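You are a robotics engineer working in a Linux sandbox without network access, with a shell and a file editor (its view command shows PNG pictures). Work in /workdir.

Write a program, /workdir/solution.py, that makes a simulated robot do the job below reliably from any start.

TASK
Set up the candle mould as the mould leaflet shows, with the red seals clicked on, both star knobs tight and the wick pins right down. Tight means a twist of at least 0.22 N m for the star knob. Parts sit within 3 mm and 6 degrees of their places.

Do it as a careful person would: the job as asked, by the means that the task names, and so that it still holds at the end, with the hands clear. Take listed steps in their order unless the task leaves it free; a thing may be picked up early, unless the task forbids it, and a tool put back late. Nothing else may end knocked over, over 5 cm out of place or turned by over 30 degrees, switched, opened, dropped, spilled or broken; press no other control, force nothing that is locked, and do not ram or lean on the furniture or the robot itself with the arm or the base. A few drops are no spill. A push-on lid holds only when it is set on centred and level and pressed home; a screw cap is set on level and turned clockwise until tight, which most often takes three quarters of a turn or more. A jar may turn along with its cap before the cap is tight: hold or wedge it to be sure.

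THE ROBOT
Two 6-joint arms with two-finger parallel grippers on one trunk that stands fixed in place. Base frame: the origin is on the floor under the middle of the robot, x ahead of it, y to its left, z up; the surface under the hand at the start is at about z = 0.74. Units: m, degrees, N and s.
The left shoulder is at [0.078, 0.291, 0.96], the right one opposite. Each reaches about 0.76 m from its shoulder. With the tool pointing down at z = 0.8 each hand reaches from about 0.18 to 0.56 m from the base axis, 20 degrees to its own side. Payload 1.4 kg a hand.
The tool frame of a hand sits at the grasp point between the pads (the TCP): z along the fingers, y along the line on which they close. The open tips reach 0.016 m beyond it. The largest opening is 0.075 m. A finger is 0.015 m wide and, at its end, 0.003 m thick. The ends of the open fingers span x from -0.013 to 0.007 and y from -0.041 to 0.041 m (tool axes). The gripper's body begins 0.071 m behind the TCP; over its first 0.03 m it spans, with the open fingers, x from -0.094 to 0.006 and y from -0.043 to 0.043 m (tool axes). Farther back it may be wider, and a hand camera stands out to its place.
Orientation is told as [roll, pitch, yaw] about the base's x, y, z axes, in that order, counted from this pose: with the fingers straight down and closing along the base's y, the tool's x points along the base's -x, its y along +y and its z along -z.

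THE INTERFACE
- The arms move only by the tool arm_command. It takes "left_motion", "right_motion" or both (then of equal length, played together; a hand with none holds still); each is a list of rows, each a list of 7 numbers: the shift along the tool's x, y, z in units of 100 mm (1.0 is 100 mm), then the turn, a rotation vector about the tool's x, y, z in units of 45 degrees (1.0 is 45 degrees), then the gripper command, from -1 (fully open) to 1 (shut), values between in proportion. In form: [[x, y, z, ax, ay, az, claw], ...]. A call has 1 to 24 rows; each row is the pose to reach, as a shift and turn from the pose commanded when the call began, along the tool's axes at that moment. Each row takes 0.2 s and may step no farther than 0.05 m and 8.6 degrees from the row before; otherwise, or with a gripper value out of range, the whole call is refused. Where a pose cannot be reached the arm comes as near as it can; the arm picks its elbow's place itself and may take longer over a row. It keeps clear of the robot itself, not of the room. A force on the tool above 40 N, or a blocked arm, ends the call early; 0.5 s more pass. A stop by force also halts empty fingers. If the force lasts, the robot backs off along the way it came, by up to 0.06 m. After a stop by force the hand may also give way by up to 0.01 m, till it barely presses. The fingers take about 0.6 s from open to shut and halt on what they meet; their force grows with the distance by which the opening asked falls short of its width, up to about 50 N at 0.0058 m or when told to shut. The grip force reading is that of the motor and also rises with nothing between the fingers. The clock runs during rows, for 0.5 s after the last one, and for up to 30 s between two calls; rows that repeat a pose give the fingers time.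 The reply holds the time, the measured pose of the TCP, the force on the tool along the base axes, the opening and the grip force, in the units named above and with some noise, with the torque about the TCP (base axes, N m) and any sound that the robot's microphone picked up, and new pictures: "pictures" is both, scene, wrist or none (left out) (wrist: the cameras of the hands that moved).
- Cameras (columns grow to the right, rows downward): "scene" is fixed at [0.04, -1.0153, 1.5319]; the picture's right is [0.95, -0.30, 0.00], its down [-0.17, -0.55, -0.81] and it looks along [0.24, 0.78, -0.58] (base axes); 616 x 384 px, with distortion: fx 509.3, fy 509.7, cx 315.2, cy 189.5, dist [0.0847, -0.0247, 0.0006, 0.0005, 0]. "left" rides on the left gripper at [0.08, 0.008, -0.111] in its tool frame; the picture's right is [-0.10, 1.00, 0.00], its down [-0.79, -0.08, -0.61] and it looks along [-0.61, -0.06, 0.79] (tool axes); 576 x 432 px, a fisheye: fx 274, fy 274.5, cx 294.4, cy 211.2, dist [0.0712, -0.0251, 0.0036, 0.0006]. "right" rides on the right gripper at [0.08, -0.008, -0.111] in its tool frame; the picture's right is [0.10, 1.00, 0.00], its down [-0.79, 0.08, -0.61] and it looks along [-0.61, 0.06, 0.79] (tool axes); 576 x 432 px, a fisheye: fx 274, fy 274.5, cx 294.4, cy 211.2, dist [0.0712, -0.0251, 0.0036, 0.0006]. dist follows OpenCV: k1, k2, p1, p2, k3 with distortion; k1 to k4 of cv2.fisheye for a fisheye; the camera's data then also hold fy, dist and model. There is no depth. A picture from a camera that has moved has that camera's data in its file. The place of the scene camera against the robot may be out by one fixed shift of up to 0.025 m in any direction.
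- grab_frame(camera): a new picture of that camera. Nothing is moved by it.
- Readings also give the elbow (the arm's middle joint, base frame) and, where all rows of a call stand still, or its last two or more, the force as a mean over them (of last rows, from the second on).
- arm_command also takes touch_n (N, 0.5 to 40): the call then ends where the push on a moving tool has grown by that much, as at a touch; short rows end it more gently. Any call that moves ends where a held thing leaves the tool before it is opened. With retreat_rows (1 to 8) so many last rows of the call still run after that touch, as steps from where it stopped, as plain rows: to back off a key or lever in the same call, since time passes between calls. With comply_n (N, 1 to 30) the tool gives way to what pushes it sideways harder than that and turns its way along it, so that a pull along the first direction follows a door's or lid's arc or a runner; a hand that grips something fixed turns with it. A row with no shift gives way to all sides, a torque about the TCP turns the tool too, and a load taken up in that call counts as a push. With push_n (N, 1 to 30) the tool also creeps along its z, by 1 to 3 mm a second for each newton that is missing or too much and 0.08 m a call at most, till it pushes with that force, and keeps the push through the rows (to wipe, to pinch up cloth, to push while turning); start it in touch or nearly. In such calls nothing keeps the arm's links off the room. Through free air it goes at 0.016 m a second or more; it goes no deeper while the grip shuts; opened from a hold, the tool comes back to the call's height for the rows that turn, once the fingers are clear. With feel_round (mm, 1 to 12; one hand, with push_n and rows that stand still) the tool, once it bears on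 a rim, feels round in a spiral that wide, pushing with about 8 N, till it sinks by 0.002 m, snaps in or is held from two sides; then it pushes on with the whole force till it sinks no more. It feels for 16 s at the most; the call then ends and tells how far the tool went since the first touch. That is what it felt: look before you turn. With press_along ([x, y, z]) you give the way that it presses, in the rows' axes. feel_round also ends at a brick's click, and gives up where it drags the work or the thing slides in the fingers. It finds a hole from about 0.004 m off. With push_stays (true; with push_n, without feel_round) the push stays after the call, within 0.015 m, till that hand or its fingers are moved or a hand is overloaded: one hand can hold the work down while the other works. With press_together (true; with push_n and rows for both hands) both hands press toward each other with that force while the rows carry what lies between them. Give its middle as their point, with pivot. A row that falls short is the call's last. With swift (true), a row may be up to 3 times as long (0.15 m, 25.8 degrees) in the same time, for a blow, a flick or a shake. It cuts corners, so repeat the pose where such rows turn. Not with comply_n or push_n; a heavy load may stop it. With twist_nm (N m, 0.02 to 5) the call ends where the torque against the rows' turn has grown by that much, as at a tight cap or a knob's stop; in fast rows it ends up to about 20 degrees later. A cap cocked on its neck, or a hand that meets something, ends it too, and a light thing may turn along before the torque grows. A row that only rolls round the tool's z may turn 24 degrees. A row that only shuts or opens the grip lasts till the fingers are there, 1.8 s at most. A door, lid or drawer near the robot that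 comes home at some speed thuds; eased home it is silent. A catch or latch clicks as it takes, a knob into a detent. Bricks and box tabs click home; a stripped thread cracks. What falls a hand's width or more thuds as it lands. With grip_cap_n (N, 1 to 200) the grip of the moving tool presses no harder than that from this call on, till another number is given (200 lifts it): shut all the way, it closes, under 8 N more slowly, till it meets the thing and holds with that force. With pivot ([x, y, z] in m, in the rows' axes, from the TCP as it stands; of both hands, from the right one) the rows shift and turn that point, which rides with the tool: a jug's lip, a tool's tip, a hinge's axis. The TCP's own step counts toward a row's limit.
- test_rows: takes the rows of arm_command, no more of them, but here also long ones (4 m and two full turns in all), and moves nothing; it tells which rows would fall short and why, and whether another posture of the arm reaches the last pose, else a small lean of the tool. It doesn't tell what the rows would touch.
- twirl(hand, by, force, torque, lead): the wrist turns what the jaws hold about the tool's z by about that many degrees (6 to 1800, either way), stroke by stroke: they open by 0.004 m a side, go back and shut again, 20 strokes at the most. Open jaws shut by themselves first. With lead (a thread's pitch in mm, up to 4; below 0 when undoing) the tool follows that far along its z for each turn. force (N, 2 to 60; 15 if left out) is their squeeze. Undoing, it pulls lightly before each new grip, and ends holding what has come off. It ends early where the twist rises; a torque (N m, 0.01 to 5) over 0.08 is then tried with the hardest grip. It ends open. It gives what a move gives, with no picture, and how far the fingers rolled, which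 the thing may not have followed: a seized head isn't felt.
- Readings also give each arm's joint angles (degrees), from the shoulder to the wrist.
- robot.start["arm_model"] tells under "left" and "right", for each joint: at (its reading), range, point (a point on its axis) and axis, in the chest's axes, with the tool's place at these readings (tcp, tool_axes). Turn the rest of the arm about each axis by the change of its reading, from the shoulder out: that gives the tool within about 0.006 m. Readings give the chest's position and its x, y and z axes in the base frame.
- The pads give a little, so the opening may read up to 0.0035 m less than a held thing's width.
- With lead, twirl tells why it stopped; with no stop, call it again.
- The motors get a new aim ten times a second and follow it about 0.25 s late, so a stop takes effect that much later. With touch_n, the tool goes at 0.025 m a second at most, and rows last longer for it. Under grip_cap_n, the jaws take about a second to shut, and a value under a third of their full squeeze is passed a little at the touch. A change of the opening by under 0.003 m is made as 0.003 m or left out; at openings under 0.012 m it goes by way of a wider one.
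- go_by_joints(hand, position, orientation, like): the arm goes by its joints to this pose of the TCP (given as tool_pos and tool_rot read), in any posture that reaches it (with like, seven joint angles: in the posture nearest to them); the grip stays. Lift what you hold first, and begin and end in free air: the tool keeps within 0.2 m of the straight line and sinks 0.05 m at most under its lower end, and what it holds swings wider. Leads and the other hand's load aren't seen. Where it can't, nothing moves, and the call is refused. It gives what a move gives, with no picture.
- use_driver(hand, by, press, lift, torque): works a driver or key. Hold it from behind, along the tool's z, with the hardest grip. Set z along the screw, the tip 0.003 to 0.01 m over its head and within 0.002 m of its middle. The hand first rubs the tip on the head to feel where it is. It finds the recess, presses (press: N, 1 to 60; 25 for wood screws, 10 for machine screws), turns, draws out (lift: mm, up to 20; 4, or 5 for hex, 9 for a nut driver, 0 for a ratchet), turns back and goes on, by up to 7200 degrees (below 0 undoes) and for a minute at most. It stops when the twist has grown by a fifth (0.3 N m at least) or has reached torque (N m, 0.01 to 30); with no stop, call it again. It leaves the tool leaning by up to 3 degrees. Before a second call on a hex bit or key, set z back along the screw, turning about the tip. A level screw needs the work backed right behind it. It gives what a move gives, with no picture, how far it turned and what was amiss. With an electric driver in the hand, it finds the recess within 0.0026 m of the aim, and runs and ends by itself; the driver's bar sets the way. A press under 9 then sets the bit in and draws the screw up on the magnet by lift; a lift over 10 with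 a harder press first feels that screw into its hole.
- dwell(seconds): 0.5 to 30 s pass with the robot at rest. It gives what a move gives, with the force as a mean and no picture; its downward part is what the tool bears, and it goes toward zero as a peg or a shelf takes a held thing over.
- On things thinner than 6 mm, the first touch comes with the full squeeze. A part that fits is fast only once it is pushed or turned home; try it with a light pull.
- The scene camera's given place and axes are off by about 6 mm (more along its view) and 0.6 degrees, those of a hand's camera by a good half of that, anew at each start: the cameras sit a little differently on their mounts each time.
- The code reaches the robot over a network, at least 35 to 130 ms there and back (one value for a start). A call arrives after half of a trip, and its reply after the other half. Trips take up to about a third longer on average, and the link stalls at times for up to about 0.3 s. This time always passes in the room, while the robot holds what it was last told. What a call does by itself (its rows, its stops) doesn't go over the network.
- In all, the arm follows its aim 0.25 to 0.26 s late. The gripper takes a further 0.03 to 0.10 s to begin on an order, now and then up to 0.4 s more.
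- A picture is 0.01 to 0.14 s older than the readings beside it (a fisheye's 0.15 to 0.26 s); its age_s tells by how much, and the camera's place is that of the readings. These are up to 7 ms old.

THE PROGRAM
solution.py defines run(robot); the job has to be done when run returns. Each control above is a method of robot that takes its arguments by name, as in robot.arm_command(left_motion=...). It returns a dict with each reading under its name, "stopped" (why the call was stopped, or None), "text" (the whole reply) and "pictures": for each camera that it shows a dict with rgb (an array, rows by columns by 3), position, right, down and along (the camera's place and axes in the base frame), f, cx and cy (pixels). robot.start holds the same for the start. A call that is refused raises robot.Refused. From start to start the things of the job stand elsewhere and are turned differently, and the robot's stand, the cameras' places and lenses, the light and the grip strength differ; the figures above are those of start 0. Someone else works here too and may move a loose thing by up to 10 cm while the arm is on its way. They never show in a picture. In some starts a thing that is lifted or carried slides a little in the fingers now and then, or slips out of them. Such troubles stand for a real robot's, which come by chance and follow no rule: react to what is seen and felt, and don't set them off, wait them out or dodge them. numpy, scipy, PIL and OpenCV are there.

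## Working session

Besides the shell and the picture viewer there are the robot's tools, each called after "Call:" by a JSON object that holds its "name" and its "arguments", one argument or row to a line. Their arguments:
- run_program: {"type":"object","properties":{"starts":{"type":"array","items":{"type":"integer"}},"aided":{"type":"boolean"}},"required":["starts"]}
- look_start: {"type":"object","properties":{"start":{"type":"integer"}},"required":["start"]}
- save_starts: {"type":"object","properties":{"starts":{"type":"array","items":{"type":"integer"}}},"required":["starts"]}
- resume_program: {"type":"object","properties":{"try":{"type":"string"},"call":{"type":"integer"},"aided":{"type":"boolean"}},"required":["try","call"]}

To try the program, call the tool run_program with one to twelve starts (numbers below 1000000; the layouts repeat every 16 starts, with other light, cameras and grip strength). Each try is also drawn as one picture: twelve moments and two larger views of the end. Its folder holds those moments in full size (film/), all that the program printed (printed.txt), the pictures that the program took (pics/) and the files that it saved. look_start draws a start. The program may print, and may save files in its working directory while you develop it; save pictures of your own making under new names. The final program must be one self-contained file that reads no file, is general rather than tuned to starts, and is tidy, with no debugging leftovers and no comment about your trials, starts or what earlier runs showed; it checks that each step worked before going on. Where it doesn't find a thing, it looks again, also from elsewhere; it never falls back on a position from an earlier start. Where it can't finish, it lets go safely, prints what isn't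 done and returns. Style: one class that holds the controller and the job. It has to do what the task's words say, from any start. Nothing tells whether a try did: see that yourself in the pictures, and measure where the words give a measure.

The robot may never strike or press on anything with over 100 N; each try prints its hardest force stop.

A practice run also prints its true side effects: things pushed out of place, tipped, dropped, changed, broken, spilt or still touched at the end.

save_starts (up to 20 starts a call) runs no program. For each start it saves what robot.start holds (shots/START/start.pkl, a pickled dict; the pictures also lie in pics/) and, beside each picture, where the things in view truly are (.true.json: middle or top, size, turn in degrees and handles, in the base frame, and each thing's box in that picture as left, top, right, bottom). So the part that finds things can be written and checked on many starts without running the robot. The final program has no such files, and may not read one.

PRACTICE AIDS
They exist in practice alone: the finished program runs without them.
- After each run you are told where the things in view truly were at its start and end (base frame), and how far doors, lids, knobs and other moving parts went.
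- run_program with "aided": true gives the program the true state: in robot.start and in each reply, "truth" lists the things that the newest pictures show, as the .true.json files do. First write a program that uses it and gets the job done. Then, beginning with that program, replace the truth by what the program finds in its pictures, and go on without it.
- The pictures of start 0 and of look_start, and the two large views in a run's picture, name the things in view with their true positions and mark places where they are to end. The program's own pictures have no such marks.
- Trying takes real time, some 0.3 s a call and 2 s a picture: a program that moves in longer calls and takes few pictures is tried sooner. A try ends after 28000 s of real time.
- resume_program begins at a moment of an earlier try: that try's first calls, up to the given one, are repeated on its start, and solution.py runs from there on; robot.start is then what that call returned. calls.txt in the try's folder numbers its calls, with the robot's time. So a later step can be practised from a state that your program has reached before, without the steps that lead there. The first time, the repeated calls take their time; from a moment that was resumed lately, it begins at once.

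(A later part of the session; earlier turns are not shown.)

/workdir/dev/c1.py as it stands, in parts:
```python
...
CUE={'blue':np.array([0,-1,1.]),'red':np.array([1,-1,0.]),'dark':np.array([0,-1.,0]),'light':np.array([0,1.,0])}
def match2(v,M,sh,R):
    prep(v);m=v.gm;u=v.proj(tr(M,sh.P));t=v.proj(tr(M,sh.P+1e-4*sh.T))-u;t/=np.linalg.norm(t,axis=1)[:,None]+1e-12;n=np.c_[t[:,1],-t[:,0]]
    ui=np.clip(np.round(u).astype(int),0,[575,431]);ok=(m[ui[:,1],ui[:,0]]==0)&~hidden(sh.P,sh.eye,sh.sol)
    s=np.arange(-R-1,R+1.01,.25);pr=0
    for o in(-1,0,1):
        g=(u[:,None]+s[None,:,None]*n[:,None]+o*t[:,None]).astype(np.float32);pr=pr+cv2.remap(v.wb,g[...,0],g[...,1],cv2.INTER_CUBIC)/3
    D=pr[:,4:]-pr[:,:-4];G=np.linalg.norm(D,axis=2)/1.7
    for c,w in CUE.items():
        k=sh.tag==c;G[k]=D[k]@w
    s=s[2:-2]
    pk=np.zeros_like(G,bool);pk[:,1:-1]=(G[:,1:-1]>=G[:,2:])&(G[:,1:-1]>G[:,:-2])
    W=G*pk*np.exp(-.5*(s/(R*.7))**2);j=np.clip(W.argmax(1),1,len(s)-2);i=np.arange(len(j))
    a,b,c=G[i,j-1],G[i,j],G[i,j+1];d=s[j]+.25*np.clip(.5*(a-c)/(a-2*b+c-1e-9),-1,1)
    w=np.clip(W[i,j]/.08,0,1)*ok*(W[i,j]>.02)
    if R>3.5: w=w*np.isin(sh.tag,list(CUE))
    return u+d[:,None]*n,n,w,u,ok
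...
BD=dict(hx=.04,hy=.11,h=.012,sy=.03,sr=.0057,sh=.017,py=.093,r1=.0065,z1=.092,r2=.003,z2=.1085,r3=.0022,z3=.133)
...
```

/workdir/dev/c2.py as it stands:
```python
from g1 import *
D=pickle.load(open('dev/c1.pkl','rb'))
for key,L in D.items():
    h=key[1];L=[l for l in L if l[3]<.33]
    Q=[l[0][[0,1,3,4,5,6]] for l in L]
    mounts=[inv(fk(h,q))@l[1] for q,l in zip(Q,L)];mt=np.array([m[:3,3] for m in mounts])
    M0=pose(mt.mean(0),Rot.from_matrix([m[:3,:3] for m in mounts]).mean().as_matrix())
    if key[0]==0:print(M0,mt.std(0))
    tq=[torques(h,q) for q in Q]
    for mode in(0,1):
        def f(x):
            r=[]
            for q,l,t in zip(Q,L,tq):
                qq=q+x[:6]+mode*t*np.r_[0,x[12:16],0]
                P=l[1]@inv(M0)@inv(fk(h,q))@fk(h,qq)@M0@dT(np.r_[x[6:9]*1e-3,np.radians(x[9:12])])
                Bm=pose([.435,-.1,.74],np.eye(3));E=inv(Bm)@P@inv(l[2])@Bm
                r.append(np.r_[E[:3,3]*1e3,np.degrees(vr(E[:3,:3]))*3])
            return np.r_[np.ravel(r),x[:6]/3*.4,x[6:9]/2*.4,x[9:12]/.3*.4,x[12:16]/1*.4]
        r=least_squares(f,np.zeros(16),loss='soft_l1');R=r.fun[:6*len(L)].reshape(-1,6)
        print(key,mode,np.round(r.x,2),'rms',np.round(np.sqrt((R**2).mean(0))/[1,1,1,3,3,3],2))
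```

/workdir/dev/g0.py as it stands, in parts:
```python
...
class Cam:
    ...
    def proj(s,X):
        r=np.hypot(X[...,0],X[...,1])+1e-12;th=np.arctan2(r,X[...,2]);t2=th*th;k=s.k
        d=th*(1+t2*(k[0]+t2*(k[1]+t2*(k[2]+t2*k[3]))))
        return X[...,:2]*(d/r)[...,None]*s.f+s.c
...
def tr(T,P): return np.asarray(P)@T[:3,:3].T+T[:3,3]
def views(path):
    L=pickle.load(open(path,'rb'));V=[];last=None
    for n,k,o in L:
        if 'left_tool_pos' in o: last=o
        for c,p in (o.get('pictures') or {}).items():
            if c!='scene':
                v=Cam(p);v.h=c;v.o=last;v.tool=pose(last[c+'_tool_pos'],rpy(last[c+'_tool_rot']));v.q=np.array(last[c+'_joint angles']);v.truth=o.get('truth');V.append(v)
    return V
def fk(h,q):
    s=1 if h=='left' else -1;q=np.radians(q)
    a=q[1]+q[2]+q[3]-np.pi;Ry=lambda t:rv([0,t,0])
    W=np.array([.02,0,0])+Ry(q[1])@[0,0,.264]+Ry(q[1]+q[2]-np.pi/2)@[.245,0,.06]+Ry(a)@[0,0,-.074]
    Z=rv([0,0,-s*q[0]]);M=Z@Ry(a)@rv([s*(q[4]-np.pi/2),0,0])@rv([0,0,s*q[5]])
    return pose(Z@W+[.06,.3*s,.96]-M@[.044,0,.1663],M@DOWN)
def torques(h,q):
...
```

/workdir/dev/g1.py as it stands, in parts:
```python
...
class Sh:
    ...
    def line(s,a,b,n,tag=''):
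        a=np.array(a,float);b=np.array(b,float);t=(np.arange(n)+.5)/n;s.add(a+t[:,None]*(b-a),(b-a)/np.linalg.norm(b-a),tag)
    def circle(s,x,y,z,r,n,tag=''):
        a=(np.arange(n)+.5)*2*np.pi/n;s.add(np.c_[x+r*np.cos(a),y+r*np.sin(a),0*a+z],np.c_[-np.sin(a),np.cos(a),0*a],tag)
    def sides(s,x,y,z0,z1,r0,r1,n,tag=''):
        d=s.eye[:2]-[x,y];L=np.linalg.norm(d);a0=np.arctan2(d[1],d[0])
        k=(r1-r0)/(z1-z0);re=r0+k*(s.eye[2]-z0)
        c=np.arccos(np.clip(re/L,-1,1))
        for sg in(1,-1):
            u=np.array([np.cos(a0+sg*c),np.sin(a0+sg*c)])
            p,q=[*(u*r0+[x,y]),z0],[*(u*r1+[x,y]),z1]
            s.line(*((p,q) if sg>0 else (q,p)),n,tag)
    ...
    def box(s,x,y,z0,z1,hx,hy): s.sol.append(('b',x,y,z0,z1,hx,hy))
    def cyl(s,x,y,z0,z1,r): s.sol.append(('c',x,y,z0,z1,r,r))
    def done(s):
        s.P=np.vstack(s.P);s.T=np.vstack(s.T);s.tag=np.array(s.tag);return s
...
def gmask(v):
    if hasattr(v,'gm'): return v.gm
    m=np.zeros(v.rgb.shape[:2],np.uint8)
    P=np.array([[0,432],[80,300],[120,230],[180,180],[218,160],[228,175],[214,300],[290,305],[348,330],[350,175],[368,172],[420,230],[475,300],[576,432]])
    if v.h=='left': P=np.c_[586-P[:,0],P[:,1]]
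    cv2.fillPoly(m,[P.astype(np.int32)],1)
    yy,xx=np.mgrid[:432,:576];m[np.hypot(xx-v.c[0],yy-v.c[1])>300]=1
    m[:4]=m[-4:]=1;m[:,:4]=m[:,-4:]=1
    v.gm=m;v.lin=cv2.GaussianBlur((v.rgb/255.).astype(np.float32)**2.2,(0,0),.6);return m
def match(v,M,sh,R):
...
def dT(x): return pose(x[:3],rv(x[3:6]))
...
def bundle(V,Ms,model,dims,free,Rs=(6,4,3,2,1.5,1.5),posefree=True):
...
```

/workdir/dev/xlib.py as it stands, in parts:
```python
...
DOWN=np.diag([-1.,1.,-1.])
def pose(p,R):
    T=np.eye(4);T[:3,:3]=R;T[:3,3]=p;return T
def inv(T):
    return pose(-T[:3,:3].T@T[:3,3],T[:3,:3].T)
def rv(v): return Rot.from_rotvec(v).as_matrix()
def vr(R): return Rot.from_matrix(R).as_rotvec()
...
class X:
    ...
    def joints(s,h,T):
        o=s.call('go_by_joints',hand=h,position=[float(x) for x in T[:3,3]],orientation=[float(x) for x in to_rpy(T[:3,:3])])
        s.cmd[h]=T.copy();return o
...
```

View /workdir/v/a.png

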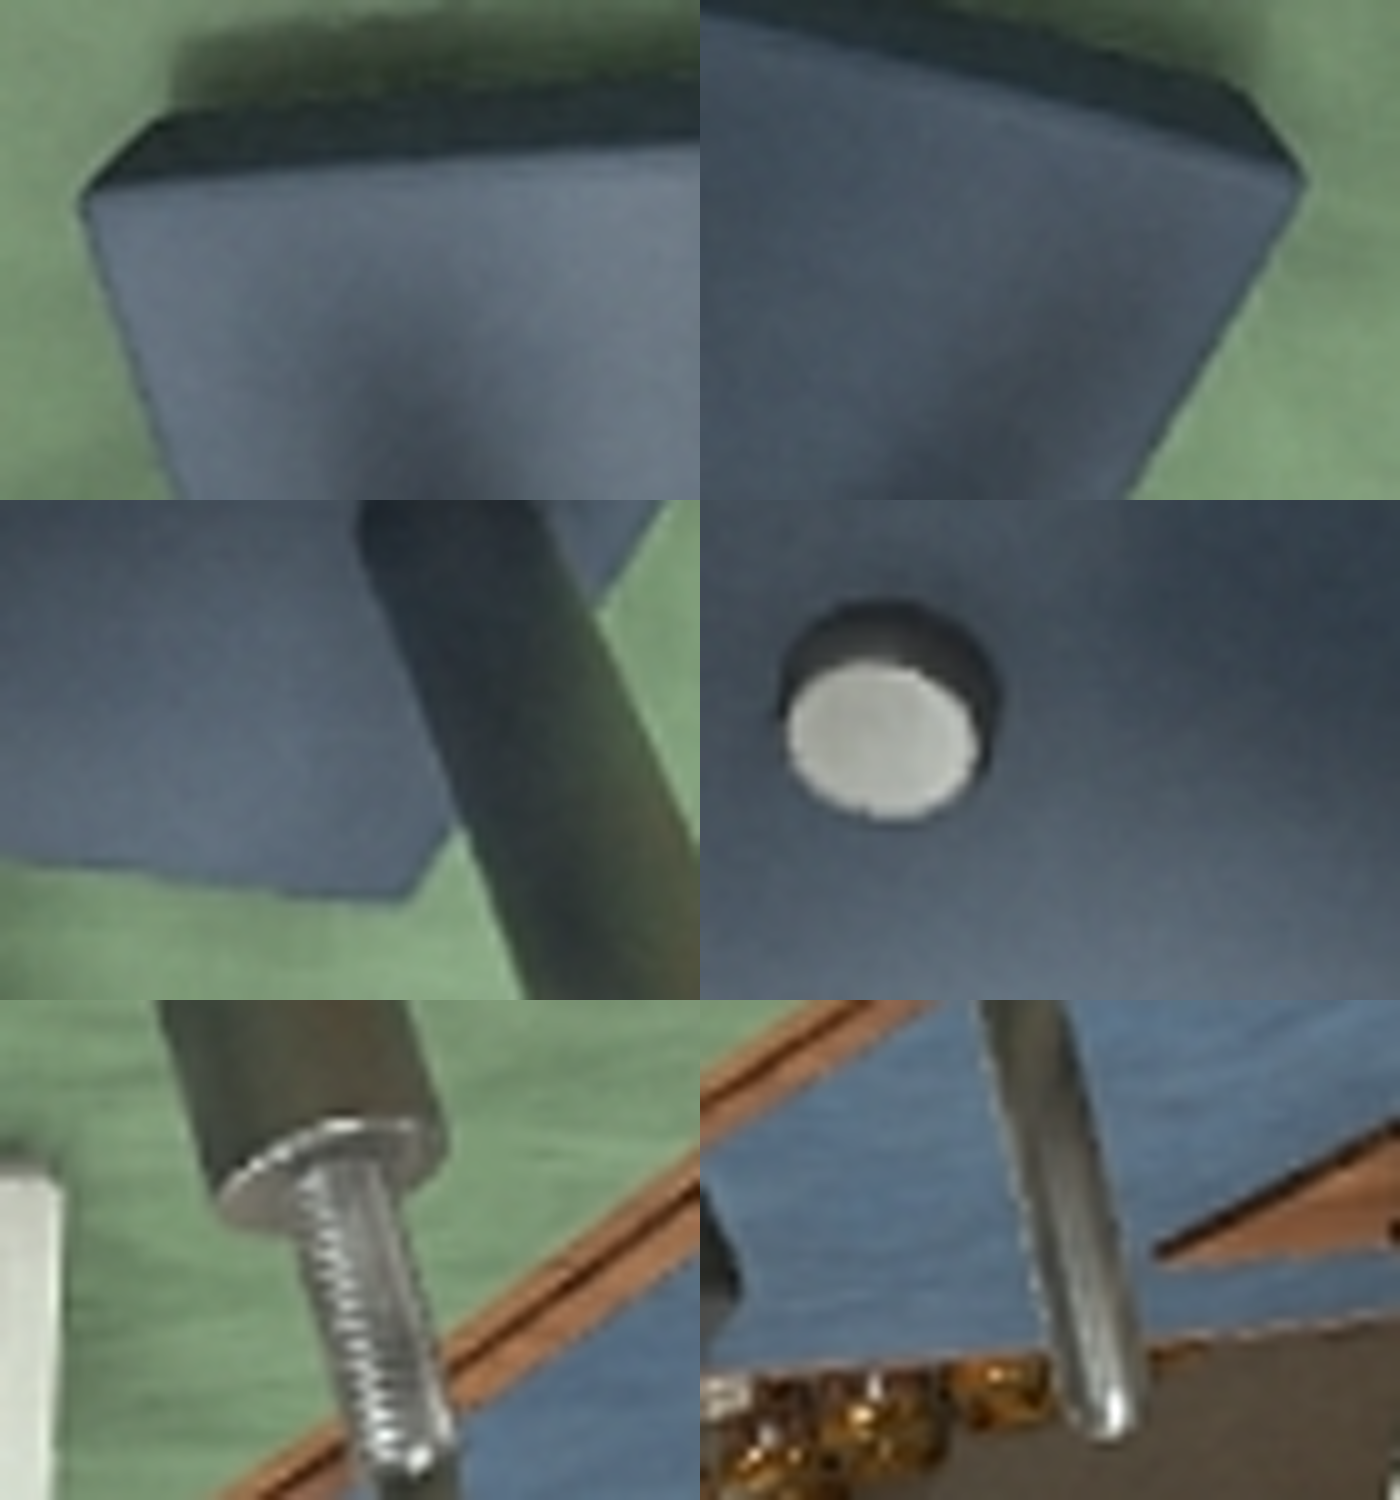

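```bash
cd /workdir; cat > dev/c3.py <<'E'
from c1 import *
import c1
CUE['dark']=-np.array([.3,.59,.11]);CUE['light']=np.array([.3,.59,.11])
BD2=dict(BD,ins=.0003,inc=.0008,sr=.0055,zc=.0115,zs=.0115)
def base2(eye,d):
    s=Sh(eye);hx,hy=.04,.11;s.box(0,0,0,.011,.039,.109)
    for n,a,b,k in(((1,0),hx,hy,50),((-1,0),hx,hy,50),((0,1),hy,hx,20),((0,-1),hy,hx,20)):
        n=np.array(n);t=np.array([-n[1],n[0]]);e=(eye[:2]@n-a)/eye[2]
        facing=d.get('eye',eye)[:2]@n>a+.03
        r,z=(a-d['inc'],d['zc']) if facing else (a-d['ins'],d['zs'])
        s.line([*(n*r-t*(b-.003)),z],[*(n*r+t*(b-.003)),z],k,'light' if facing else 'dark')
    for g in(-1,1):
        s.circle(0,g*d['sy'],d['sh'],d['sr'],20,'light');s.cyl(0,g*d['sy'],0,d['sh'],d['sr'])
        y=g*d['py'];s.sides(0,y,d['h'],d['z1'],d['r1'],d['r1'],20);s.cyl(0,y,0,d['z1'],d['r1']);s.circle(0,y,d['z1'],d['r1'],16,'light')
        s.sides(0,y,d['z1'],d['z2'],d['r2'],d['r2'],6);s.cyl(0,y,0,d['z2'],d['r2'])
        s.sides(0,y,d['z2'],d['z3']-.004,d['r3'],d['r3'],8);s.cyl(0,y,0,d['z3']-.004,d['r3'])
    return s.done()
if __name__=='__main__':
  D=pickle.load(open('dev/c1.pkl','rb'));out={}
  for st,b in {0:(.435,-.075),4:(.435,-.225),7:(.485,-.075),9:(.435,-.075)}.items():
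    VV=views(f'runs/004_start{st}/log.pkl');B=pose([*b,.74],np.eye(3))
    for h,V in(('right',VV[2:20]),('left',VV[25:43])):
        Ms=[inv(l[2])@B for l in D[st,h]]
        Ms,d,rr=bundle(V,Ms,base2,BD2,[],Rs=(3,2))
        Ms,d,rr=bundle(V,Ms,base2,BD2,['ins','inc','zc','sr','sh','sy','r1','z1','r2','r3'],Rs=(2,1.5,1.5))
        print(st,h,{k:round(float(x)*1e3,1) for k,x in d.items() if k not in('hx','hy','h','py','z2','z3','zs')},np.median(rr).round(2))
        out[st,h]=[(v.q,v.T,B@inv(M),r) for v,M,r in zip(V,Ms,rr)]
  pickle.dump(out,open('dev/c3.pkl','wb'))
E
python3 dev/c3.py; sed -i 's/c1.pkl/c3.pkl/; s/if key\[0\]==0:print.*//' dev/c2.py; python3 dev/c2.py
```

```text
0 right {'sy': 30.0, 'sr': 5.6, 'sh': 17.9, 'r1': 6.4, 'z1': 93.3, 'r2': 2.8, 'r3': 2.2, 'ins': -0.6, 'inc': 1.0, 'zc': 12.5} 0.15
0 left {'sy': 30.0, 'sr': 5.4, 'sh': 18.2, 'r1': 6.4, 'z1': 93.3, 'r2': 2.8, 'r3': 2.2, 'ins': -0.9, 'inc': 1.6, 'zc': 11.8} 0.16
4 right {'sy': 30.0, 'sr': 5.5, 'sh': 17.7, 'r1': 6.4, 'z1': 92.9, 'r2': 2.6, 'r3': 2.2, 'ins': -0.4, 'inc': 1.2, 'zc': 11.8} 0.15
4 left {'sy': 30.0, 'sr': 5.4, 'sh': 17.6, 'r1': 6.4, 'z1': 92.7, 'r2': 2.4, 'r3': 2.2, 'ins': -0.3, 'inc': 1.5, 'zc': 11.3} 0.14
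7 right {'sy': 30.0, 'sr': 5.6, 'sh': 18.0, 'r1': 6.4, 'z1': 93.2, 'r2': 2.7, 'r3': 2.3, 'ins': -0.7, 'inc': 1.3, 'zc': 12.0} 0.15
7 left {'sy': 30.0, 'sr': 5.5, 'sh': 17.9, 'r1': 6.4, 'z1': 92.9, 'r2': 2.7, 'r3': 2.2, 'ins': -0.6, 'inc': 1.5, 'zc': 11.7} 0.16
9 right {'sy': 30.0, 'sr': 5.5, 'sh': 17.8, 'r1': 6.4, 'z1': 93.1, 'r2': 2.8, 'r3': 2.3, 'ins': -0.6, 'inc': 1.3, 'zc': 11.9} 0.17
9 left {'sy': 30.0, 'sr': 5.5, 'sh': 18.1, 'r1': 6.4, 'z1': 93.2, 'r2': 2.7, 'r3': 2.2, 'ins': -0.8, 'inc': 1.2, 'zc': 12.2} 0.16
(0, 'right') 0 [-0.88  1.46 -1.51  2.91  0.25  1.02  3.8   1.92  6.4   0.51 -0.18 -0.35  0.    0.    0.    0.  ] rms [1.87 2.01 1.67 0.15 0.27 0.2 ]
(0, 'right') 1 [-0.78  3.18 -4.55  3.76  0.28  1.11  2.9  -0.98  8.01  0.42 -0.15 -0.27 -0.15  0.34  0.54 -0.41] rms [1.08 1.87 0.86 0.25 0.19 0.19]
(0, 'left') 0 [-0.22  1.82 -1.41  2.46  1.54 -0.22  0.04  0.6  -2.87  0.09  0.13  0.1   0.    0.    0.    0.  ] rms [0.93 1.42 1.35 0.23 0.58 0.15]
(0, 'left') 1 [-0.25  3.26 -3.19  2.97  1.54 -0.24 -0.45 -0.54 -2.1   0.01  0.13  0.13 -0.13  0.2   0.21  0.11] rms [0.71 1.41 0.58 0.24 0.61 0.15]
(4, 'right') 0 [-0.16  0.12  0.7  -0.34 -0.84 -1.59 -1.21  3.76 -3.26 -0.29 -0.17 -0.08  0.    0.    0.    0.  ] rms [0.95 1.05 0.74 0.35 0.15 0.17]
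(4, 'right') 1 [-0.07  0.2  -1.84  0.21 -0.71 -1.5  -1.28  1.88 -1.73 -0.29 -0.12 -0.03 -0.    0.39  0.32 -0.03] rms [0.64 1.01 0.64 0.31 0.12 0.17]
(4, 'left') 0 [ 0.13  0.95 -0.48  1.44  2.21  1.45  3.27  3.32 -4.51  0.18  0.26  0.    0.    0.    0.    0.  ] rms [0.76 0.77 0.93 0.09 0.12 0.13]
(4, 'left') 1 [ 0.12  1.7  -1.81  1.86  2.2   1.45  3.15  2.47 -4.21  0.07  0.27  0.01 -0.05  0.14  0.07  0.32] rms [0.75 0.78 0.87 0.08 0.09 0.13]
(7, 'right') 0 [-0.22 -1.05  1.49 -2.33 -1.9   2.06 -2.4   0.44  1.07 -0.18  0.05  0.2   0.    0.    0.    0.  ] rms [ 1.22 14.06  1.62  1.69  0.53  0.69]
(7, 'right') 1 [-0.13 -3.41  2.28 -2.41 -1.71  2.16 -1.96 -0.79  4.64 -0.04  0.09  0.21  0.19 -0.08  0.8   1.31] rms [ 0.84 13.98  0.61  1.66  0.58  0.68]
(7, 'left') 0 [-0.66  0.45  0.28  1.12  0.24  3.01  2.34  2.97 -3.8   0.14 -0.18 -0.33  0.    0.    0.    0.  ] rms [1.11 1.11 0.87 0.17 0.15 0.2 ]
(7, 'left') 1 [-0.68  0.54 -4.39  1.93  0.16  2.98  2.39  0.83 -1.87 -0.02 -0.12 -0.28  0.01  0.73  0.18  0.9 ] rms [0.91 0.99 0.49 0.18 0.12 0.19]
(9, 'right') 0 [ 0.49 -0.    0.61 -0.94  0.98 -0.08  0.49  1.08 -1.63 -0.18  0.02 -0.02  0.    0.    0.    0.  ] rms [0.65 0.79 0.49 0.23 0.18 0.08]
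(9, 'right') 1 [ 0.51 -0.64  1.3  -0.67  0.98 -0.08  0.26 -0.36  0.8  -0.2   0.03  0.01  0.04 -0.16  0.48  1.26] rms [0.52 0.76 0.44 0.22 0.14 0.08]
(9, 'left') 0 [ 1.61 -0.94  1.27 -2.93  1.81  2.46  0.08 -2.75  3.68 -0.42  0.26  0.16  0.    0.    0.    0.  ] rms [3.9  4.96 5.44 0.33 1.88 0.21]
(9, 'left') 1 [ 1.67 -4.02  4.98 -3.55  1.8   2.5   0.53 -4.3   8.81 -0.17  0.24  0.12  0.19 -0.48  0.83  3.42] rms [3.68 4.72 5.35 0.3  1.86 0.19]
```

```bash
cd /workdir; cat > dev/c4.py <<'E'
from g1 import *
D=pickle.load(open('dev/c3.pkl','rb'))
def chain(h,q,e):
    s=1 if h=='left' else -1;q=np.radians(q);I=np.eye(3)
    E=[dT(np.r_[k[:3]*1e-3,np.radians(k[3:])]) for k in e]
    T=pose([.06,.3*s,.96],I)@E[0]@pose([0,0,0],rv([0,0,-s*q[0]]))@pose([.02,0,0],I)@E[1]@pose([0,0,0],rv([0,q[1],0]))@pose([0,0,.264],I)@E[2]@pose([0,0,0],rv([0,q[2]-np.pi/2,0]))@pose([.245,0,.06],I)@E[3]@pose([0,0,0],rv([0,q[3]-np.pi/2,0]))@pose([0,0,-.074],I)@E[4]@pose([0,0,0],rv([s*(q[4]-np.pi/2),0,0]))@E[5]@pose([0,0,0],rv([0,0,s*q[5]]))@pose([-.044,0,-.1663],DOWN)
    return T
for key,L in D.items():
    h=key[1];L=[l for l in L if l[3]<.25]
    Q=[l[0][[0,1,3,4,5,6]] for l in L]
    mounts=[inv(fk(h,q))@l[1] for q,l in zip(Q,L)];mt=np.array([m[:3,3] for m in mounts])
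    M0=pose(mt.mean(0),Rot.from_matrix([m[:3,:3] for m in mounts]).mean().as_matrix())
    tq=[torques(h,q) for q in Q];use=list(range(len(L)))
    for mode in('off','base','geo','sag','geo+sag','usefk','usefk+geo'):
        def f(x,all=False):
            r=[];e=x[16:].reshape(6,6)*('geo' in mode)
            if mode=='base': e[0]=x[16:22]*3
            for i in (range(len(L)) if all else use):
                q,l,t=Q[i],L[i],tq[i]
                qq=q+x[:6]+('sag' in mode)*t*np.r_[0,x[12:16],0]
                P=(l[1]@inv(M0)@inv(fk(h,q)) if 'usefk' not in mode else np.eye(4))@chain(h,qq,e)@M0@dT(np.r_[x[6:9]*1e-3,np.radians(x[9:12])])
                Bm=pose([.435,-.1,.8],np.eye(3));E=inv(Bm)@P@inv(l[2])@Bm
                r.append(np.r_[E[:3,3]*1e3,np.degrees(vr(E[:3,:3]))*3])
            return np.r_[np.ravel(r),x[:6]/3*.4,x[6:9]/2*.4,x[9:12]/.3*.4,x[12:16]/.3*.4,x[16:]/np.tile([1,1,1,.3,.3,.3],6)*.4]
        if mode=='off':
            r=least_squares(f,np.zeros(52),loss='cauchy',max_nfev=10);R=r.fun[:6*len(L)].reshape(-1,6);use=[i for i in use if abs(R[i]).max()<5]
        r=least_squares(f,np.zeros(52),max_nfev=6);R=r.fun[:6*len(use)].reshape(-1,6)
        print(key,len(use),mode,'rms',np.round(np.sqrt((R**2).mean(0))/[1,1,1,3,3,3],2),np.round(r.x[16:22]*3,1) if mode=='base' else '')
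E
python3 dev/c4.py
```

```text
(0, 'right') 12 off rms [1.4  1.38 1.93 0.17 0.32 0.2 ] 
(0, 'right') 12 base rms [0.65 0.68 0.6  0.1  0.25 0.15] [11.  -0.8 -6.9 -0.  -0.2 -0. ]
(0, 'right') 12 geo rms [0.65 0.8  0.56 0.14 0.21 0.13] 
(0, 'right') 12 sag rms [0.91 1.32 0.85 0.24 0.24 0.2 ] 
(0, 'right') 12 geo+sag rms [0.52 0.79 0.55 0.09 0.14 0.14] 
(0, 'right') 12 usefk rms [1.51 1.55 2.05 0.17 0.33 0.22] 
(0, 'right') 12 usefk+geo rms [0.73 0.95 0.6  0.15 0.21 0.14] 
(0, 'left') 17 off rms [0.86 1.31 1.29 0.21 0.22 0.19] 
(0, 'left') 17 base rms [0.53 0.54 0.57 0.13 0.18 0.09] [10.5 -1.  -4.3  0.1 -0.1 -0. ]
(0, 'left') 17 geo rms [0.45 0.64 0.46 0.15 0.16 0.08] 
(0, 'left') 17 sag rms [0.71 1.27 0.58 0.21 0.23 0.18] 
(0, 'left') 17 geo+sag rms [0.46 0.62 0.43 0.13 0.14 0.08] 
(0, 'left') 17 usefk rms [0.87 1.43 1.4  0.22 0.2  0.21] 
(0, 'left') 17 usefk+geo rms [0.51 0.71 0.55 0.15 0.16 0.1 ] 
(4, 'right') 18 off rms [0.79 0.84 0.75 0.34 0.16 0.18] 
(4, 'right') 18 base rms [0.6  0.53 0.64 0.23 0.15 0.15] [ 1.7 -0.5 -3.7 -0.2 -0.7 -0. ]
(4, 'right') 18 geo rms [0.5  0.43 0.41 0.21 0.14 0.14] 
(4, 'right') 18 sag rms [0.57 0.81 0.62 0.31 0.13 0.17] 
(4, 'right') 18 geo+sag rms [0.45 0.44 0.43 0.18 0.1  0.14] 
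(4, 'right') 18 usefk rms [0.81 0.86 0.68 0.31 0.15 0.2 ] 
(4, 'right') 18 usefk+geo rms [0.53 0.43 0.4  0.2  0.13 0.15] 
(4, 'left') 18 off rms [0.74 0.78 0.93 0.1  0.12 0.13] 
(4, 'left') 18 base rms [0.77 0.63 0.72 0.07 0.1  0.11] [ 5.8  0.6  0.8  0.8  0.  -0. ]
(4, 'left') 18 geo rms [0.66 0.46 0.61 0.08 0.1  0.1 ] 
(4, 'left') 18 sag rms [0.72 0.79 0.87 0.09 0.09 0.13] 
(4, 'left') 18 geo+sag rms [0.65 0.47 0.6  0.06 0.09 0.1 ] 
(4, 'left') 18 usefk rms [0.78 0.8  0.91 0.12 0.12 0.12] 
(4, 'left') 18 usefk+geo rms [0.69 0.54 0.6  0.09 0.1  0.11] 
(7, 'right') 17 off rms [1.18 1.22 1.44 0.19 0.26 0.18] 
(7, 'right') 17 base rms [0.53 0.76 0.48 0.12 0.1  0.15] [-9.7 -1.6 -2.3  0.3  0.3 -0. ]
(7, 'right') 17 geo rms [0.54 0.77 0.41 0.11 0.1  0.13] 
(7, 'right') 17 sag rms [0.93 1.23 0.58 0.16 0.15 0.17] 
(7, 'right') 17 geo+sag rms [0.54 0.77 0.36 0.1  0.09 0.13] 
(7, 'right') 17 usefk rms [1.34 1.26 1.57 0.21 0.28 0.18] 
(7, 'right') 17 usefk+geo rms [0.61 0.74 0.47 0.11 0.1  0.14] 
(7, 'left') 18 off rms [0.97 1.01 0.86 0.18 0.16 0.21] 
(7, 'left') 18 base rms [0.59 0.71 0.65 0.13 0.15 0.16] [ 8.5  3.5 -3.9  0.5  0.1 -0. ]
(7, 'left') 18 geo rms [0.62 0.72 0.43 0.11 0.15 0.15] 
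(7, 'left') 18 sag rms [0.85 0.89 0.49 0.19 0.12 0.2 ] 
(7, 'left') 18 geo+sag rms [0.59 0.65 0.42 0.1  0.12 0.15] 
(7, 'left') 18 usefk rms [0.92 0.87 0.76 0.18 0.16 0.2 ] 
(7, 'left') 18 usefk+geo rms [0.57 0.64 0.44 0.12 0.16 0.15] 
(9, 'right') 18 off rms [0.61 0.67 0.51 0.23 0.18 0.09] 
(9, 'right') 18 base rms [0.45 0.56 0.5  0.16 0.14 0.09] [-1.4  1.2 -5.  -0.  -0.7  0. ]
(9, 'right') 18 geo rms [0.34 0.45 0.46 0.17 0.12 0.06] 
(9, 'right') 18 sag rms [0.56 0.63 0.46 0.22 0.14 0.08] 
(9, 'right') 18 geo+sag rms [0.33 0.44 0.45 0.14 0.11 0.06] 
(9, 'right') 18 usefk rms [0.66 0.62 0.57 0.23 0.17 0.09] 
(9, 'right') 18 usefk+geo rms [0.43 0.37 0.49 0.19 0.12 0.07] 
(9, 'left') 15 off rms [1.53 1.37 2.16 0.33 0.43 0.33] 
(9, 'left') 15 base rms [0.65 0.53 0.45 0.11 0.12 0.12] [-16.7  -2.1  -4.2  -0.   -0.7  -0. ]
(9, 'left') 15 geo rms [0.61 0.73 0.46 0.11 0.12 0.13] 
(9, 'left') 15 sag rms [1.19 1.37 0.81 0.29 0.21 0.29] 
(9, 'left') 15 geo+sag rms [0.59 0.75 0.42 0.11 0.12 0.12] 
(9, 'left') 15 usefk rms [1.65 1.49 2.26 0.33 0.46 0.34] 
(9, 'left') 15 usefk+geo rms [0.73 0.82 0.54 0.12 0.14 0.13] 
```

```bash
cd /workdir; sed -i 's/astype(np.float32)\*\*2.2/astype(np.float32)**1.0/' dev/g1.py; sed -i 's/W\[i,j\]\/.08,0,1)\*ok\*(W\[i,j\]>.02)/W[i,j]\/.04,0,1)*ok*(W[i,j]>.01)/' dev/c1.py; python3 dev/c3.py; python3 - <<'E'
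import sys;sys.path.insert(0,'dev')
from g1 import *
V=views('runs/004_start9/log.pkl');v=V[24];M=inv(v.T)@v.tool
for nm,sg,a,b in[('tip-',-1,(310,65),(393,70)),('k1',-1,(258,122),(353,122)),('k2',-1,(125,243),(232,268)),('out-',-1,(87,325),(207,352)),('tip+',1,(595,90),(515,82)),('out+',1,(788,322),(687,325)),('in+',1,(703,328),(592,332)),('rack',-1,(443,338),(1440-860,345)),('rack2',-1,(443,403),(1450-860,405))]:
    px=(np.array([a,b])+.5)/2-.5+[70,140]
    r=least_squares(lambda x:(v.proj(tr(M,[x+[0,sg*.0375,0],x+[0,sg*.015,0]]))-px).ravel(),[0,0,0.]);print(nm,np.round(r.x*1e3,1),np.round(r.fun,1))
E
```

```text
0 right {'sy': 30.0, 'sr': 5.7, 'sh': 18.0, 'r1': 6.3, 'z1': 93.4, 'r2': 2.7, 'r3': 2.1, 'ins': -0.7, 'inc': 0.9, 'zc': 12.2} 0.16
0 left {'sy': 30.0, 'sr': 5.8, 'sh': 18.5, 'r1': 6.2, 'z1': 93.6, 'r2': 2.9, 'r3': 2.0, 'ins': -1.0, 'inc': 1.6, 'zc': 11.0} 0.18
4 right {'sy': 30.0, 'sr': 5.8, 'sh': 17.7, 'r1': 6.3, 'z1': 92.9, 'r2': 2.6, 'r3': 2.1, 'ins': -0.5, 'inc': 1.1, 'zc': 11.5} 0.15
4 left {'sy': 29.9, 'sr': 5.7, 'sh': 17.8, 'r1': 6.3, 'z1': 92.8, 'r2': 2.6, 'r3': 2.0, 'ins': -0.4, 'inc': 1.4, 'zc': 11.0} 0.16
7 right {'sy': 30.0, 'sr': 5.9, 'sh': 18.1, 'r1': 6.2, 'z1': 93.1, 'r2': 2.9, 'r3': 2.1, 'ins': -0.7, 'inc': 1.3, 'zc': 11.3} 0.16
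7 left {'sy': 30.0, 'sr': 5.8, 'sh': 18.0, 'r1': 6.3, 'z1': 93.0, 'r2': 2.9, 'r3': 2.1, 'ins': -0.7, 'inc': 1.3, 'zc': 11.5} 0.17
9 right {'sy': 30.0, 'sr': 5.8, 'sh': 17.8, 'r1': 6.3, 'z1': 93.1, 'r2': 2.7, 'r3': 2.1, 'ins': -0.6, 'inc': 1.2, 'zc': 11.5} 0.17
9 left {'sy': 30.0, 'sr': 5.8, 'sh': 18.1, 'r1': 6.3, 'z1': 93.1, 'r2': 2.8, 'r3': 2.1, 'ins': -0.8, 'inc': 1.2, 'zc': 11.6} 0.17
tip- [ 5.2 -2.3 16. ] [ 0.  -0.3 -0.   0.2]
k1 [ 4.7 -9.5 -9.3] [ 0.1 -1.8 -0.1  1.8]
k2 [  1.2 -26.7 -49.2] [-0.4  2.8  0.3 -2.7]
out- [  2.5 -25.5 -68.3] [-0.3  1.5  0.2 -1.4]
tip+ [ 5.6  0.5 14.6] [ 0.  -0.1 -0.   0.1]
out+ [  5.   24.7 -60.5] [-0.  -0.3  0.   0.3]
in+ [ -0.1   8.7 -58. ] [ 0.   0.7  0.  -0.6]
rack [  4.4  34.3 -63.6] [-0.   0.7  0.  -0.7]
rack2 [  3.8  34.5 -74.4] [-0.   0.1 -0.  -0.1]
```

```bash
cd /workdir
mkdir -p src; cat > src/a_geo.py <<'E'
"""Set up the candle mould: seals, tubes, pouring plate, star knobs, wick bar, wick pins.

The arms' readings are some degrees out, so each arm is first calibrated against the mould base
as its hand camera sees it. From then on all poses are in the mould's frame: the origin is on the
table under the middle of the base, x points away from the robot, y along the base, z up.
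Parts are measured by fitting their edges to the hand pictures, on the table and in the fingers.
"""
from functools import lru_cache
from types import SimpleNamespace as Record

import cv2
import numpy as np
from scipy.optimize import least_squares
from scipy.spatial import ConvexHull
from scipy.spatial.transform import Rotation

MM = 0.001
DEG = np.pi / 180
X, Y, Z = np.eye(3)
DOWN = np.diag([-1.0, 1.0, -1.0])
SIDE = {"left": 1, "right": -1}
TABLE_Z = 0.74
OPEN = 0.075
TIP = 0.0155


# ---------------------------------------------------------------- poses and arm kinematics

def pose(position=(0, 0, 0), axes=np.eye(3)):
    T = np.eye(4)
    T[:3, :3], T[:3, 3] = axes, position
    return T


def inverse(T):
    return pose(-T[:3, :3].T @ T[:3, 3], T[:3, :3].T)


def apply(T, points):
    return np.asarray(points) @ T[:3, :3].T + T[:3, 3]


def turn(vector):
    return cv2.Rodrigues(np.array(vector, float))[0]


def twist(six):
    return pose(six[:3], turn(six[3:6]))


def untwist(T):
    return np.r_[T[:3, 3], Rotation.from_matrix(T[:3, :3]).as_rotvec()]


def blend(A, B, share):
    return A @ twist(share * untwist(inverse(A) @ B))


def shifted(T, shift):
    return pose(T[:3, 3] + shift, T[:3, :3])


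def turned(T, vector, about):
    """T turned about an axis through the point `about`."""
    return pose(about, turn(vector)) @ pose(-np.asarray(about)) @ T


def flat(x, y, z=0.0, yaw=0.0):
    return pose((x, y, z), turn(yaw * Z))


def heading(T):
    return np.arctan2(T[1, 0], T[0, 0])


def slant(T):
    return np.arccos(np.clip(T[2, 2], -1, 1))


def pointing(yaw, tilt=0.0, roll=0.0):
    """Tool axes: the fingers point down, tilted away from the camera, which looks toward yaw."""
    return turn(yaw * Z) @ turn(-tilt * Y) @ turn(roll * X) @ DOWN


def spread(xy, z, tilt, yaw):
    """Standard deviations of a pose, from millimetres and degrees."""
    return np.array([xy * MM, xy * MM, z * MM, tilt * DEG, tilt * DEG, yaw * DEG])


UPPER_ARM = 0.264
FOREARM = np.array([0.245, 0.0, 0.06])
WRIST_DROP = 0.074
WRIST_TO_TCP = np.array([-0.044, 0.0, -0.1663])
JOINT_LOW = np.array([-140, -80, 24, -84, 8, -114]) * DEG
JOINT_HIGH = np.array([165, 112, 140, 86, 172, 114]) * DEG


def arm_root(hand):
    return np.array([0.06, 0.3 * SIDE[hand], 0.96])


def forward(hand, q):
    """The tool pose at the joint angles q, in the robot's frame."""
    side = SIDE[hand]
    swing, pitch = turn(-side * q[0] * Z), turn((q[1] + q[2] + q[3] - np.pi) * Y)
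    wrist = (0.02 * X + turn(q[1] * Y) @ (UPPER_ARM * Z) + turn((q[1] + q[2] - np.pi / 2) * Y) @ FOREARM
             - pitch @ (WRIST_DROP * Z))
    axes = swing @ pitch @ turn(side * (q[4] - np.pi / 2) * X) @ turn(side * q[5] * Z)
    return pose(arm_root(hand) + swing @ wrist + axes @ WRIST_TO_TCP, axes @ DOWN)


def joints(hand, T):
    """The joint angles for a tool pose; the elbow comes out straight if it is too far."""
    side, axes = SIDE[hand], T[:3, :3] @ DOWN
    wrist = T[:3, 3] - axes @ WRIST_TO_TCP - arm_root(hand)
    swing = np.arctan2(wrist[1], wrist[0])
    M = turn(-swing * Z) @ axes
    pitch, lean, roll = np.arctan2(M[0, 2], M[2, 2]), np.arcsin(-M[1, 2]), np.arctan2(M[1, 0], M[1, 1])
    out = np.hypot(wrist[0], wrist[1]) + WRIST_DROP * np.sin(pitch) - 0.02
    up = wrist[2] + WRIST_DROP * np.cos(pitch)
    a, b = UPPER_ARM, np.linalg.norm(FOREARM)
    bend = np.arccos(np.clip((out ** 2 + up ** 2 - a * a - b * b) / (2 * a * b), -1, 1))
    shoulder = np.arctan2(out, up) - np.arctan2(b * np.sin(bend), a + b * np.cos(bend))
    elbow = bend + np.arctan2(FOREARM[2], FOREARM[0])
    return np.array([-side * swing, shoulder, elbow, pitch + np.pi - shoulder - elbow,
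                     np.pi / 2 + side * lean, side * roll])


def slack(q):
    """How far the joint nearest to the end of its useful range is from it."""
    return min((q - JOINT_LOW).min(), (JOINT_HIGH - q).min())


# ---------------------------------------------------------------- convex solids

def solid(corners):
    corners = np.array(corners, float)
    planes = np.unique(ConvexHull(corners).equations.round(6), axis=0)
    return Record(corners=corners, planes=planes)


def block(x0, x1, y0, y1, z0, z1):
    return solid([(x, y, z) for x in (x0, x1) for y in (y0, y1) for z in (z0, z1)])


def column(y, z0, z1, r0, r1=None):
    angles = np.arange(16) * np.pi / 8
    return solid([(r * np.cos(a), y + r * np.sin(a), z) for a in angles for r, z in ((r0, z0), (r1 or r0, z1))])


def hidden(points, eye, solids, margin):
    """Which points the solids, grown by margin, hide from the eye."""
    out = np.zeros(len(points), bool)
    for body in solids:
        normals, offsets = body.planes[:, :3], body.planes[:, 3] - margin
        start, end = points @ normals.T + offsets, normals @ eye + offsets
        crossing = start / np.where(np.abs(start - end) < 1e-9, 1e-9, start - end)
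        enter = np.where(start > 0, crossing, 0).max(1)
        leave = np.where(end > 0, crossing, 1).min(1)
        out |= (enter < leave) & ~((start > 0) & (end > 0)).any(1)
    return out


def clearance(points, solids):
    """A lower bound of the distance between the points and the solids."""
    return min((points @ b.planes[:, :3].T + b.planes[:, 3]).max(1).min(initial=1.0) for b in solids)


FINGER_SECTIONS = ((-0.011, 0.0055, 0.003, TIP), (-0.034, 0.0055, 0.009, -0.009),
                   (-0.060, 0.0055, 0.020, -0.034), (-0.094, 0.0055, 0.027, -0.050),
                   (-0.094, 0.0055, 0.027, -0.075))
HAND_BODY = [block(-0.094, 0.006, -0.046, 0.046, -0.101, -0.061), block(-0.080, -0.010, -0.036, 0.036, -0.25, -0.10)]
CAMERA_BODY = [block(0.0, 0.080, -0.018, 0.018, -0.135, -0.115), block(0.062, 0.108, -0.026, 0.026, -0.145, -0.100)]


@lru_cache(maxsize=None)
def finger_solids(width_mm):
    half = width_mm * MM / 2
    return [solid([(x, side * (half + y), z) for x0, x1, thick, z in pair for x in (x0, x1) for y in (0, thick)])
            for side in (-1, 1) for pair in zip(FINGER_SECTIONS, FINGER_SECTIONS[1:])]


def hand_solids(width):
    return finger_solids(round(width / MM)) + HAND_BODY


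# ---------------------------------------------------------------- pictures and edge fitting

# A cue is the direction in which the colour inside an edge differs from the colour outside it.
ANY = np.zeros(3)
LIGHT = np.array([0.3, 0.59, 0.11])
DARK = -LIGHT
RED = np.array([1.0, -1.0, 0.0])
BLUE = np.array([0.0, -1.0, 1.0])
YELLOW = np.array([0.5, 0.5, -1.0])


def make_view(picture, hand, width):
    """A hand picture with its lens and its read pose; colours are relative to the table's mat."""
    rgb = cv2.GaussianBlur(picture["rgb"].astype(np.float32), (0, 0), 0.6)
    green = (rgb[..., 1] > 1.08 * np.maximum(rgb[..., 0], rgb[..., 2])) & (rgb[..., 1] > 60)
    mat = np.median(rgb[green], axis=0) if green.sum() > 500 else np.array([105, 135, 100], np.float32)
    u, _, vt = np.linalg.svd(np.array([picture["right"], picture["down"], picture["along"]]).T)
    return Record(hand=hand, width=width, colour=rgb / mat, mat=mat, read=pose(picture["position"], u @ vt),
                  focus=np.array([picture["f"], picture["fy"]]), centre=np.array([picture["cx"], picture["cy"]]),
                  warp=np.r_[np.asarray(picture["dist"])[3::-1], 1.0], camera=None, tool=None, held=[])


def project(view, points):
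    """Pixels of points that are given in the camera's frame."""
    radius = np.hypot(points[..., 0], points[..., 1]) + 1e-12
    angle = np.arctan2(radius, points[..., 2])
    bent = angle * np.polyval(view.warp, np.minimum(angle, 1.6) ** 2)
    return points[..., :2] * (bent / radius)[..., None] * view.focus + view.centre


def rays(view, pixels):
    offset = (np.asarray(pixels, float) - view.centre) / view.focus
    bent = np.linalg.norm(offset, axis=-1) + 1e-12
    angle = bent
    for _ in range(8):
        angle = bent / np.polyval(view.warp, angle ** 2)
    return np.concatenate([offset * (np.sin(angle) / bent)[..., None], np.cos(angle)[..., None]], -1)


def sample(image, pixels):
    pixels = pixels.astype(np.float32)
    return cv2.remap(image, pixels[..., 0], pixels[..., 1], cv2.INTER_CUBIC, borderMode=cv2.BORDER_REPLICATE)


def in_picture(view, pixels):
    size = np.array(view.colour.shape[1::-1])
    return ((pixels > 3) & (pixels < size - 4)).all(-1) & (np.linalg.norm(pixels - view.centre, axis=-1) < 296)


def segment(a, b, cue, step=3 * MM):
    """Edge points as rows of position, tangent and cue; the inside is to the left of the tangent."""
    a, b = np.array(a, float), np.array(b, float)
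    length = np.linalg.norm(b - a)
    count = max(2, round(length / step))
    points = a + (np.arange(count)[:, None] + 0.5) / count * (b - a)
    return np.hstack([points, np.tile(np.r_[(b - a) / length, cue], (count, 1))])


def ring(y, z, radius, cue, step=2 * MM, lobes=0, depth=0.0):
    angles = np.linspace(0, 2 * np.pi, max(14, round(2 * np.pi * radius / step)), endpoint=False)
    r, slope = radius + depth * (np.cos(lobes * angles) - 1), -depth * lobes * np.sin(lobes * angles)
    out, along = (np.c_[np.cos(a), np.sin(a), 0 * a] for a in (angles, angles + np.pi / 2))
    tangents = along + out * (slope / r)[:, None]
    tangents /= np.linalg.norm(tangents, axis=1)[:, None]
    return np.hstack([out * r[:, None] + (0, y, z), tangents, np.tile(cue, (len(angles), 1))])


def flanks(eye, y, z0, z1, r0, r1, cue, step=3 * MM):
    """The two outline edges of an upright cylinder or cone."""
    toward = eye[:2] - (0, y)
    at_eye = r0 + (r1 - r0) * (eye[2] - z0) / (z1 - z0)
    opening = np.arccos(np.clip(at_eye / (np.linalg.norm(toward) + 1e-9), -1, 1))
    edges = []
    for side in (1, -1):
        angle = np.arctan2(toward[1], toward[0]) + side * opening
        ends = [(r * np.cos(angle), y + r * np.sin(angle), z) for r, z in ((r0, z0), (r1, z1))]
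        edges.append(segment(*ends[::side], cue, step))
    return np.vstack(edges)


def rectangle(half_x, half_y, z, cue, step=3 * MM):
    corners = [(half_x, -half_y, z), (half_x, half_y, z), (-half_x, half_y, z), (-half_x, -half_y, z)]
    return np.vstack([segment(corners[i - 1], corners[i], cue, step) for i in range(4)])


def visible_edges(view, shape, T, others):
    """The edges of a shape at pose T that nothing hides; others are (solids, pose) pairs."""
    eye = apply(inverse(T), view.camera[:3, 3])
    edges = shape.edges(eye)
    edges = edges[in_picture(view, project(view, apply(inverse(view.camera) @ T, edges[:, :3])))]
    edges = edges[~hidden(edges[:, :3], eye, shape.solids, -0.4 * MM)]
    for solids, place, margin in [(hand_solids(view.width), view.tool, 1.0 * MM), *view.held, *others]:
        to_other = inverse(place) @ T
        edges = edges[~hidden(apply(to_other, edges[:, :3]), apply(to_other, eye), solids, margin)]
    return edges


def edge_profiles(view, M, edges, reach):
    """Pixels, inward normals, and the edge strength at each offset along the normals."""
    pixels = project(view, apply(M, edges[:, :3]))
    tangents = project(view, apply(M, edges[:, :3] + 1e-4 * edges[:, 3:6])) - pixels
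    tangents /= np.linalg.norm(tangents, axis=1)[:, None] + 1e-12
    normals = np.c_[tangents[:, 1], -tangents[:, 0]]
    offsets = np.arange(-reach - 1, reach + 1.01, 0.25)
    lines = pixels[:, None] + offsets[:, None] * normals[:, None]
    colours = sum(sample(view.colour, lines + along * tangents[:, None]) for along in (-0.8, 0, 0.8)) / 3
    change = colours[:, 4:] - colours[:, :-4]
    cues = edges[:, 6:9]
    strength = np.where(cues.any(1)[:, None], np.einsum("nsc,nc->ns", change, cues),
                        np.linalg.norm(change, axis=2) / np.sqrt(3))
    return pixels, normals, offsets[2:-2], strength


def match_edges(view, M, edges, reach):
    """For each edge point the best edge in the picture: its pixel, the normal and a weight."""
    pixels, normals, offsets, strength = edge_profiles(view, M, edges, reach)
    peaks = np.zeros_like(strength)
    middle = strength[:, 1:-1]
    peaks[:, 1:-1] = middle * ((middle >= strength[:, 2:]) & (middle > strength[:, :-2]))
    peaks = np.maximum(peaks, 0) * np.exp(-(offsets / reach) ** 2)
    rows, best = np.arange(len(edges)), np.clip(peaks.argmax(1), 1, len(offsets) - 2)
    a, b, c = (strength[rows, best + k] for k in (-1, 0, 1))
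    found = offsets[best] + 0.25 * np.clip(0.5 * (a - c) / (a - 2 * b + c - 1e-9), -1, 1)
    return pixels + found[:, None] * normals, normals, np.clip((peaks[rows, best] - 0.01) / 0.03, 0, 1)


def fit(views, shape, guess, sigma, reaches=(5, 3, 2, 1.5), others=(), start=None):
    """Fit a shape's pose to the pictures, held near the guess by sigma (in the shape's axes).

    A seventh unknown takes up the blur, which moves all edges inward or outward alike.
    Gives the pose, its covariance, the share of the visible edge points found, and their number.
    """
    T, swell = guess if start is None else start, 0.0
    prior = np.diag(1 / np.r_[sigma, shape.swell] ** 2)
    normal, hits, seen = prior, 0.0, 0
    for reach in reaches:
        terms = []
        for view in views:
            edges = visible_edges(view, shape, T, others)
            edges = edges[edges[:, 6:].any(1) | (reach < 6)]
            if len(edges):
                terms.append((view, edges, *match_edges(view, inverse(view.camera) @ T, edges, reach)))
        for _ in range(3):
            normal, slope = prior.copy(), prior @ np.r_[untwist(inverse(guess) @ T), swell]
            hits, seen = 0.0, 0
            for view, edges, found, normals, weight in terms:
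                M, signed = inverse(view.camera) @ T, edges[:, 6:].any(1)
                miss = [((project(view, apply(M @ twist(step), edges[:, :3])) - found) * normals).sum(1)
                        for step in np.vstack([np.zeros(6), 1e-6 * np.eye(6)])]
                J = np.c_[(np.array(miss[1:]) - miss[0]).T / 1e-6, signed]
                error = miss[0] + swell * signed
                trust = weight / (1 + (4 * error / reach) ** 2) / (0.45 * reach) ** 2
                normal += J.T @ (J * trust[:, None])
                slope += J.T @ (trust * error)
                hits, seen = hits + (weight * (np.abs(error) < 0.9)).sum(), seen + len(edges)
            step = -np.linalg.solve(normal, slope)
            T, swell = T @ twist(step), swell + step[6]
    return Record(pose=T, covariance=np.linalg.inv(normal)[:6, :6], score=hits / max(seen, 1), seen=seen, swell=swell)
E
python3 - <<'E'
import sys;sys.path.insert(0,'/workdir/dev')
from g1 import *
V=views('/workdir/runs/003_start0/log.pkl')
def crop(v,x,y,w,h,s): return cv2.resize((255*(v.rgb[y:y+h,x:x+w,::-1]/255.)**.7).astype(np.uint8),None,fx=s,fy=s,interpolation=cv2.INTER_CUBIC)
a=np.vstack([np.hstack([crop(V[17],245,125,90,80,5),crop(V[18],235,125,90,80,5),crop(V[18],420,160,90,80,5),crop(V[8],486,45,90,80,5)]),np.hstack([crop(V[7],396,0,180,100,5),crop(V[7],140,0,180,100,5)]),crop(V[23],100,85,360,135,5)])
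cv2.imwrite('/workdir/v/a.png',a)
E
```

```text
(no output)
```

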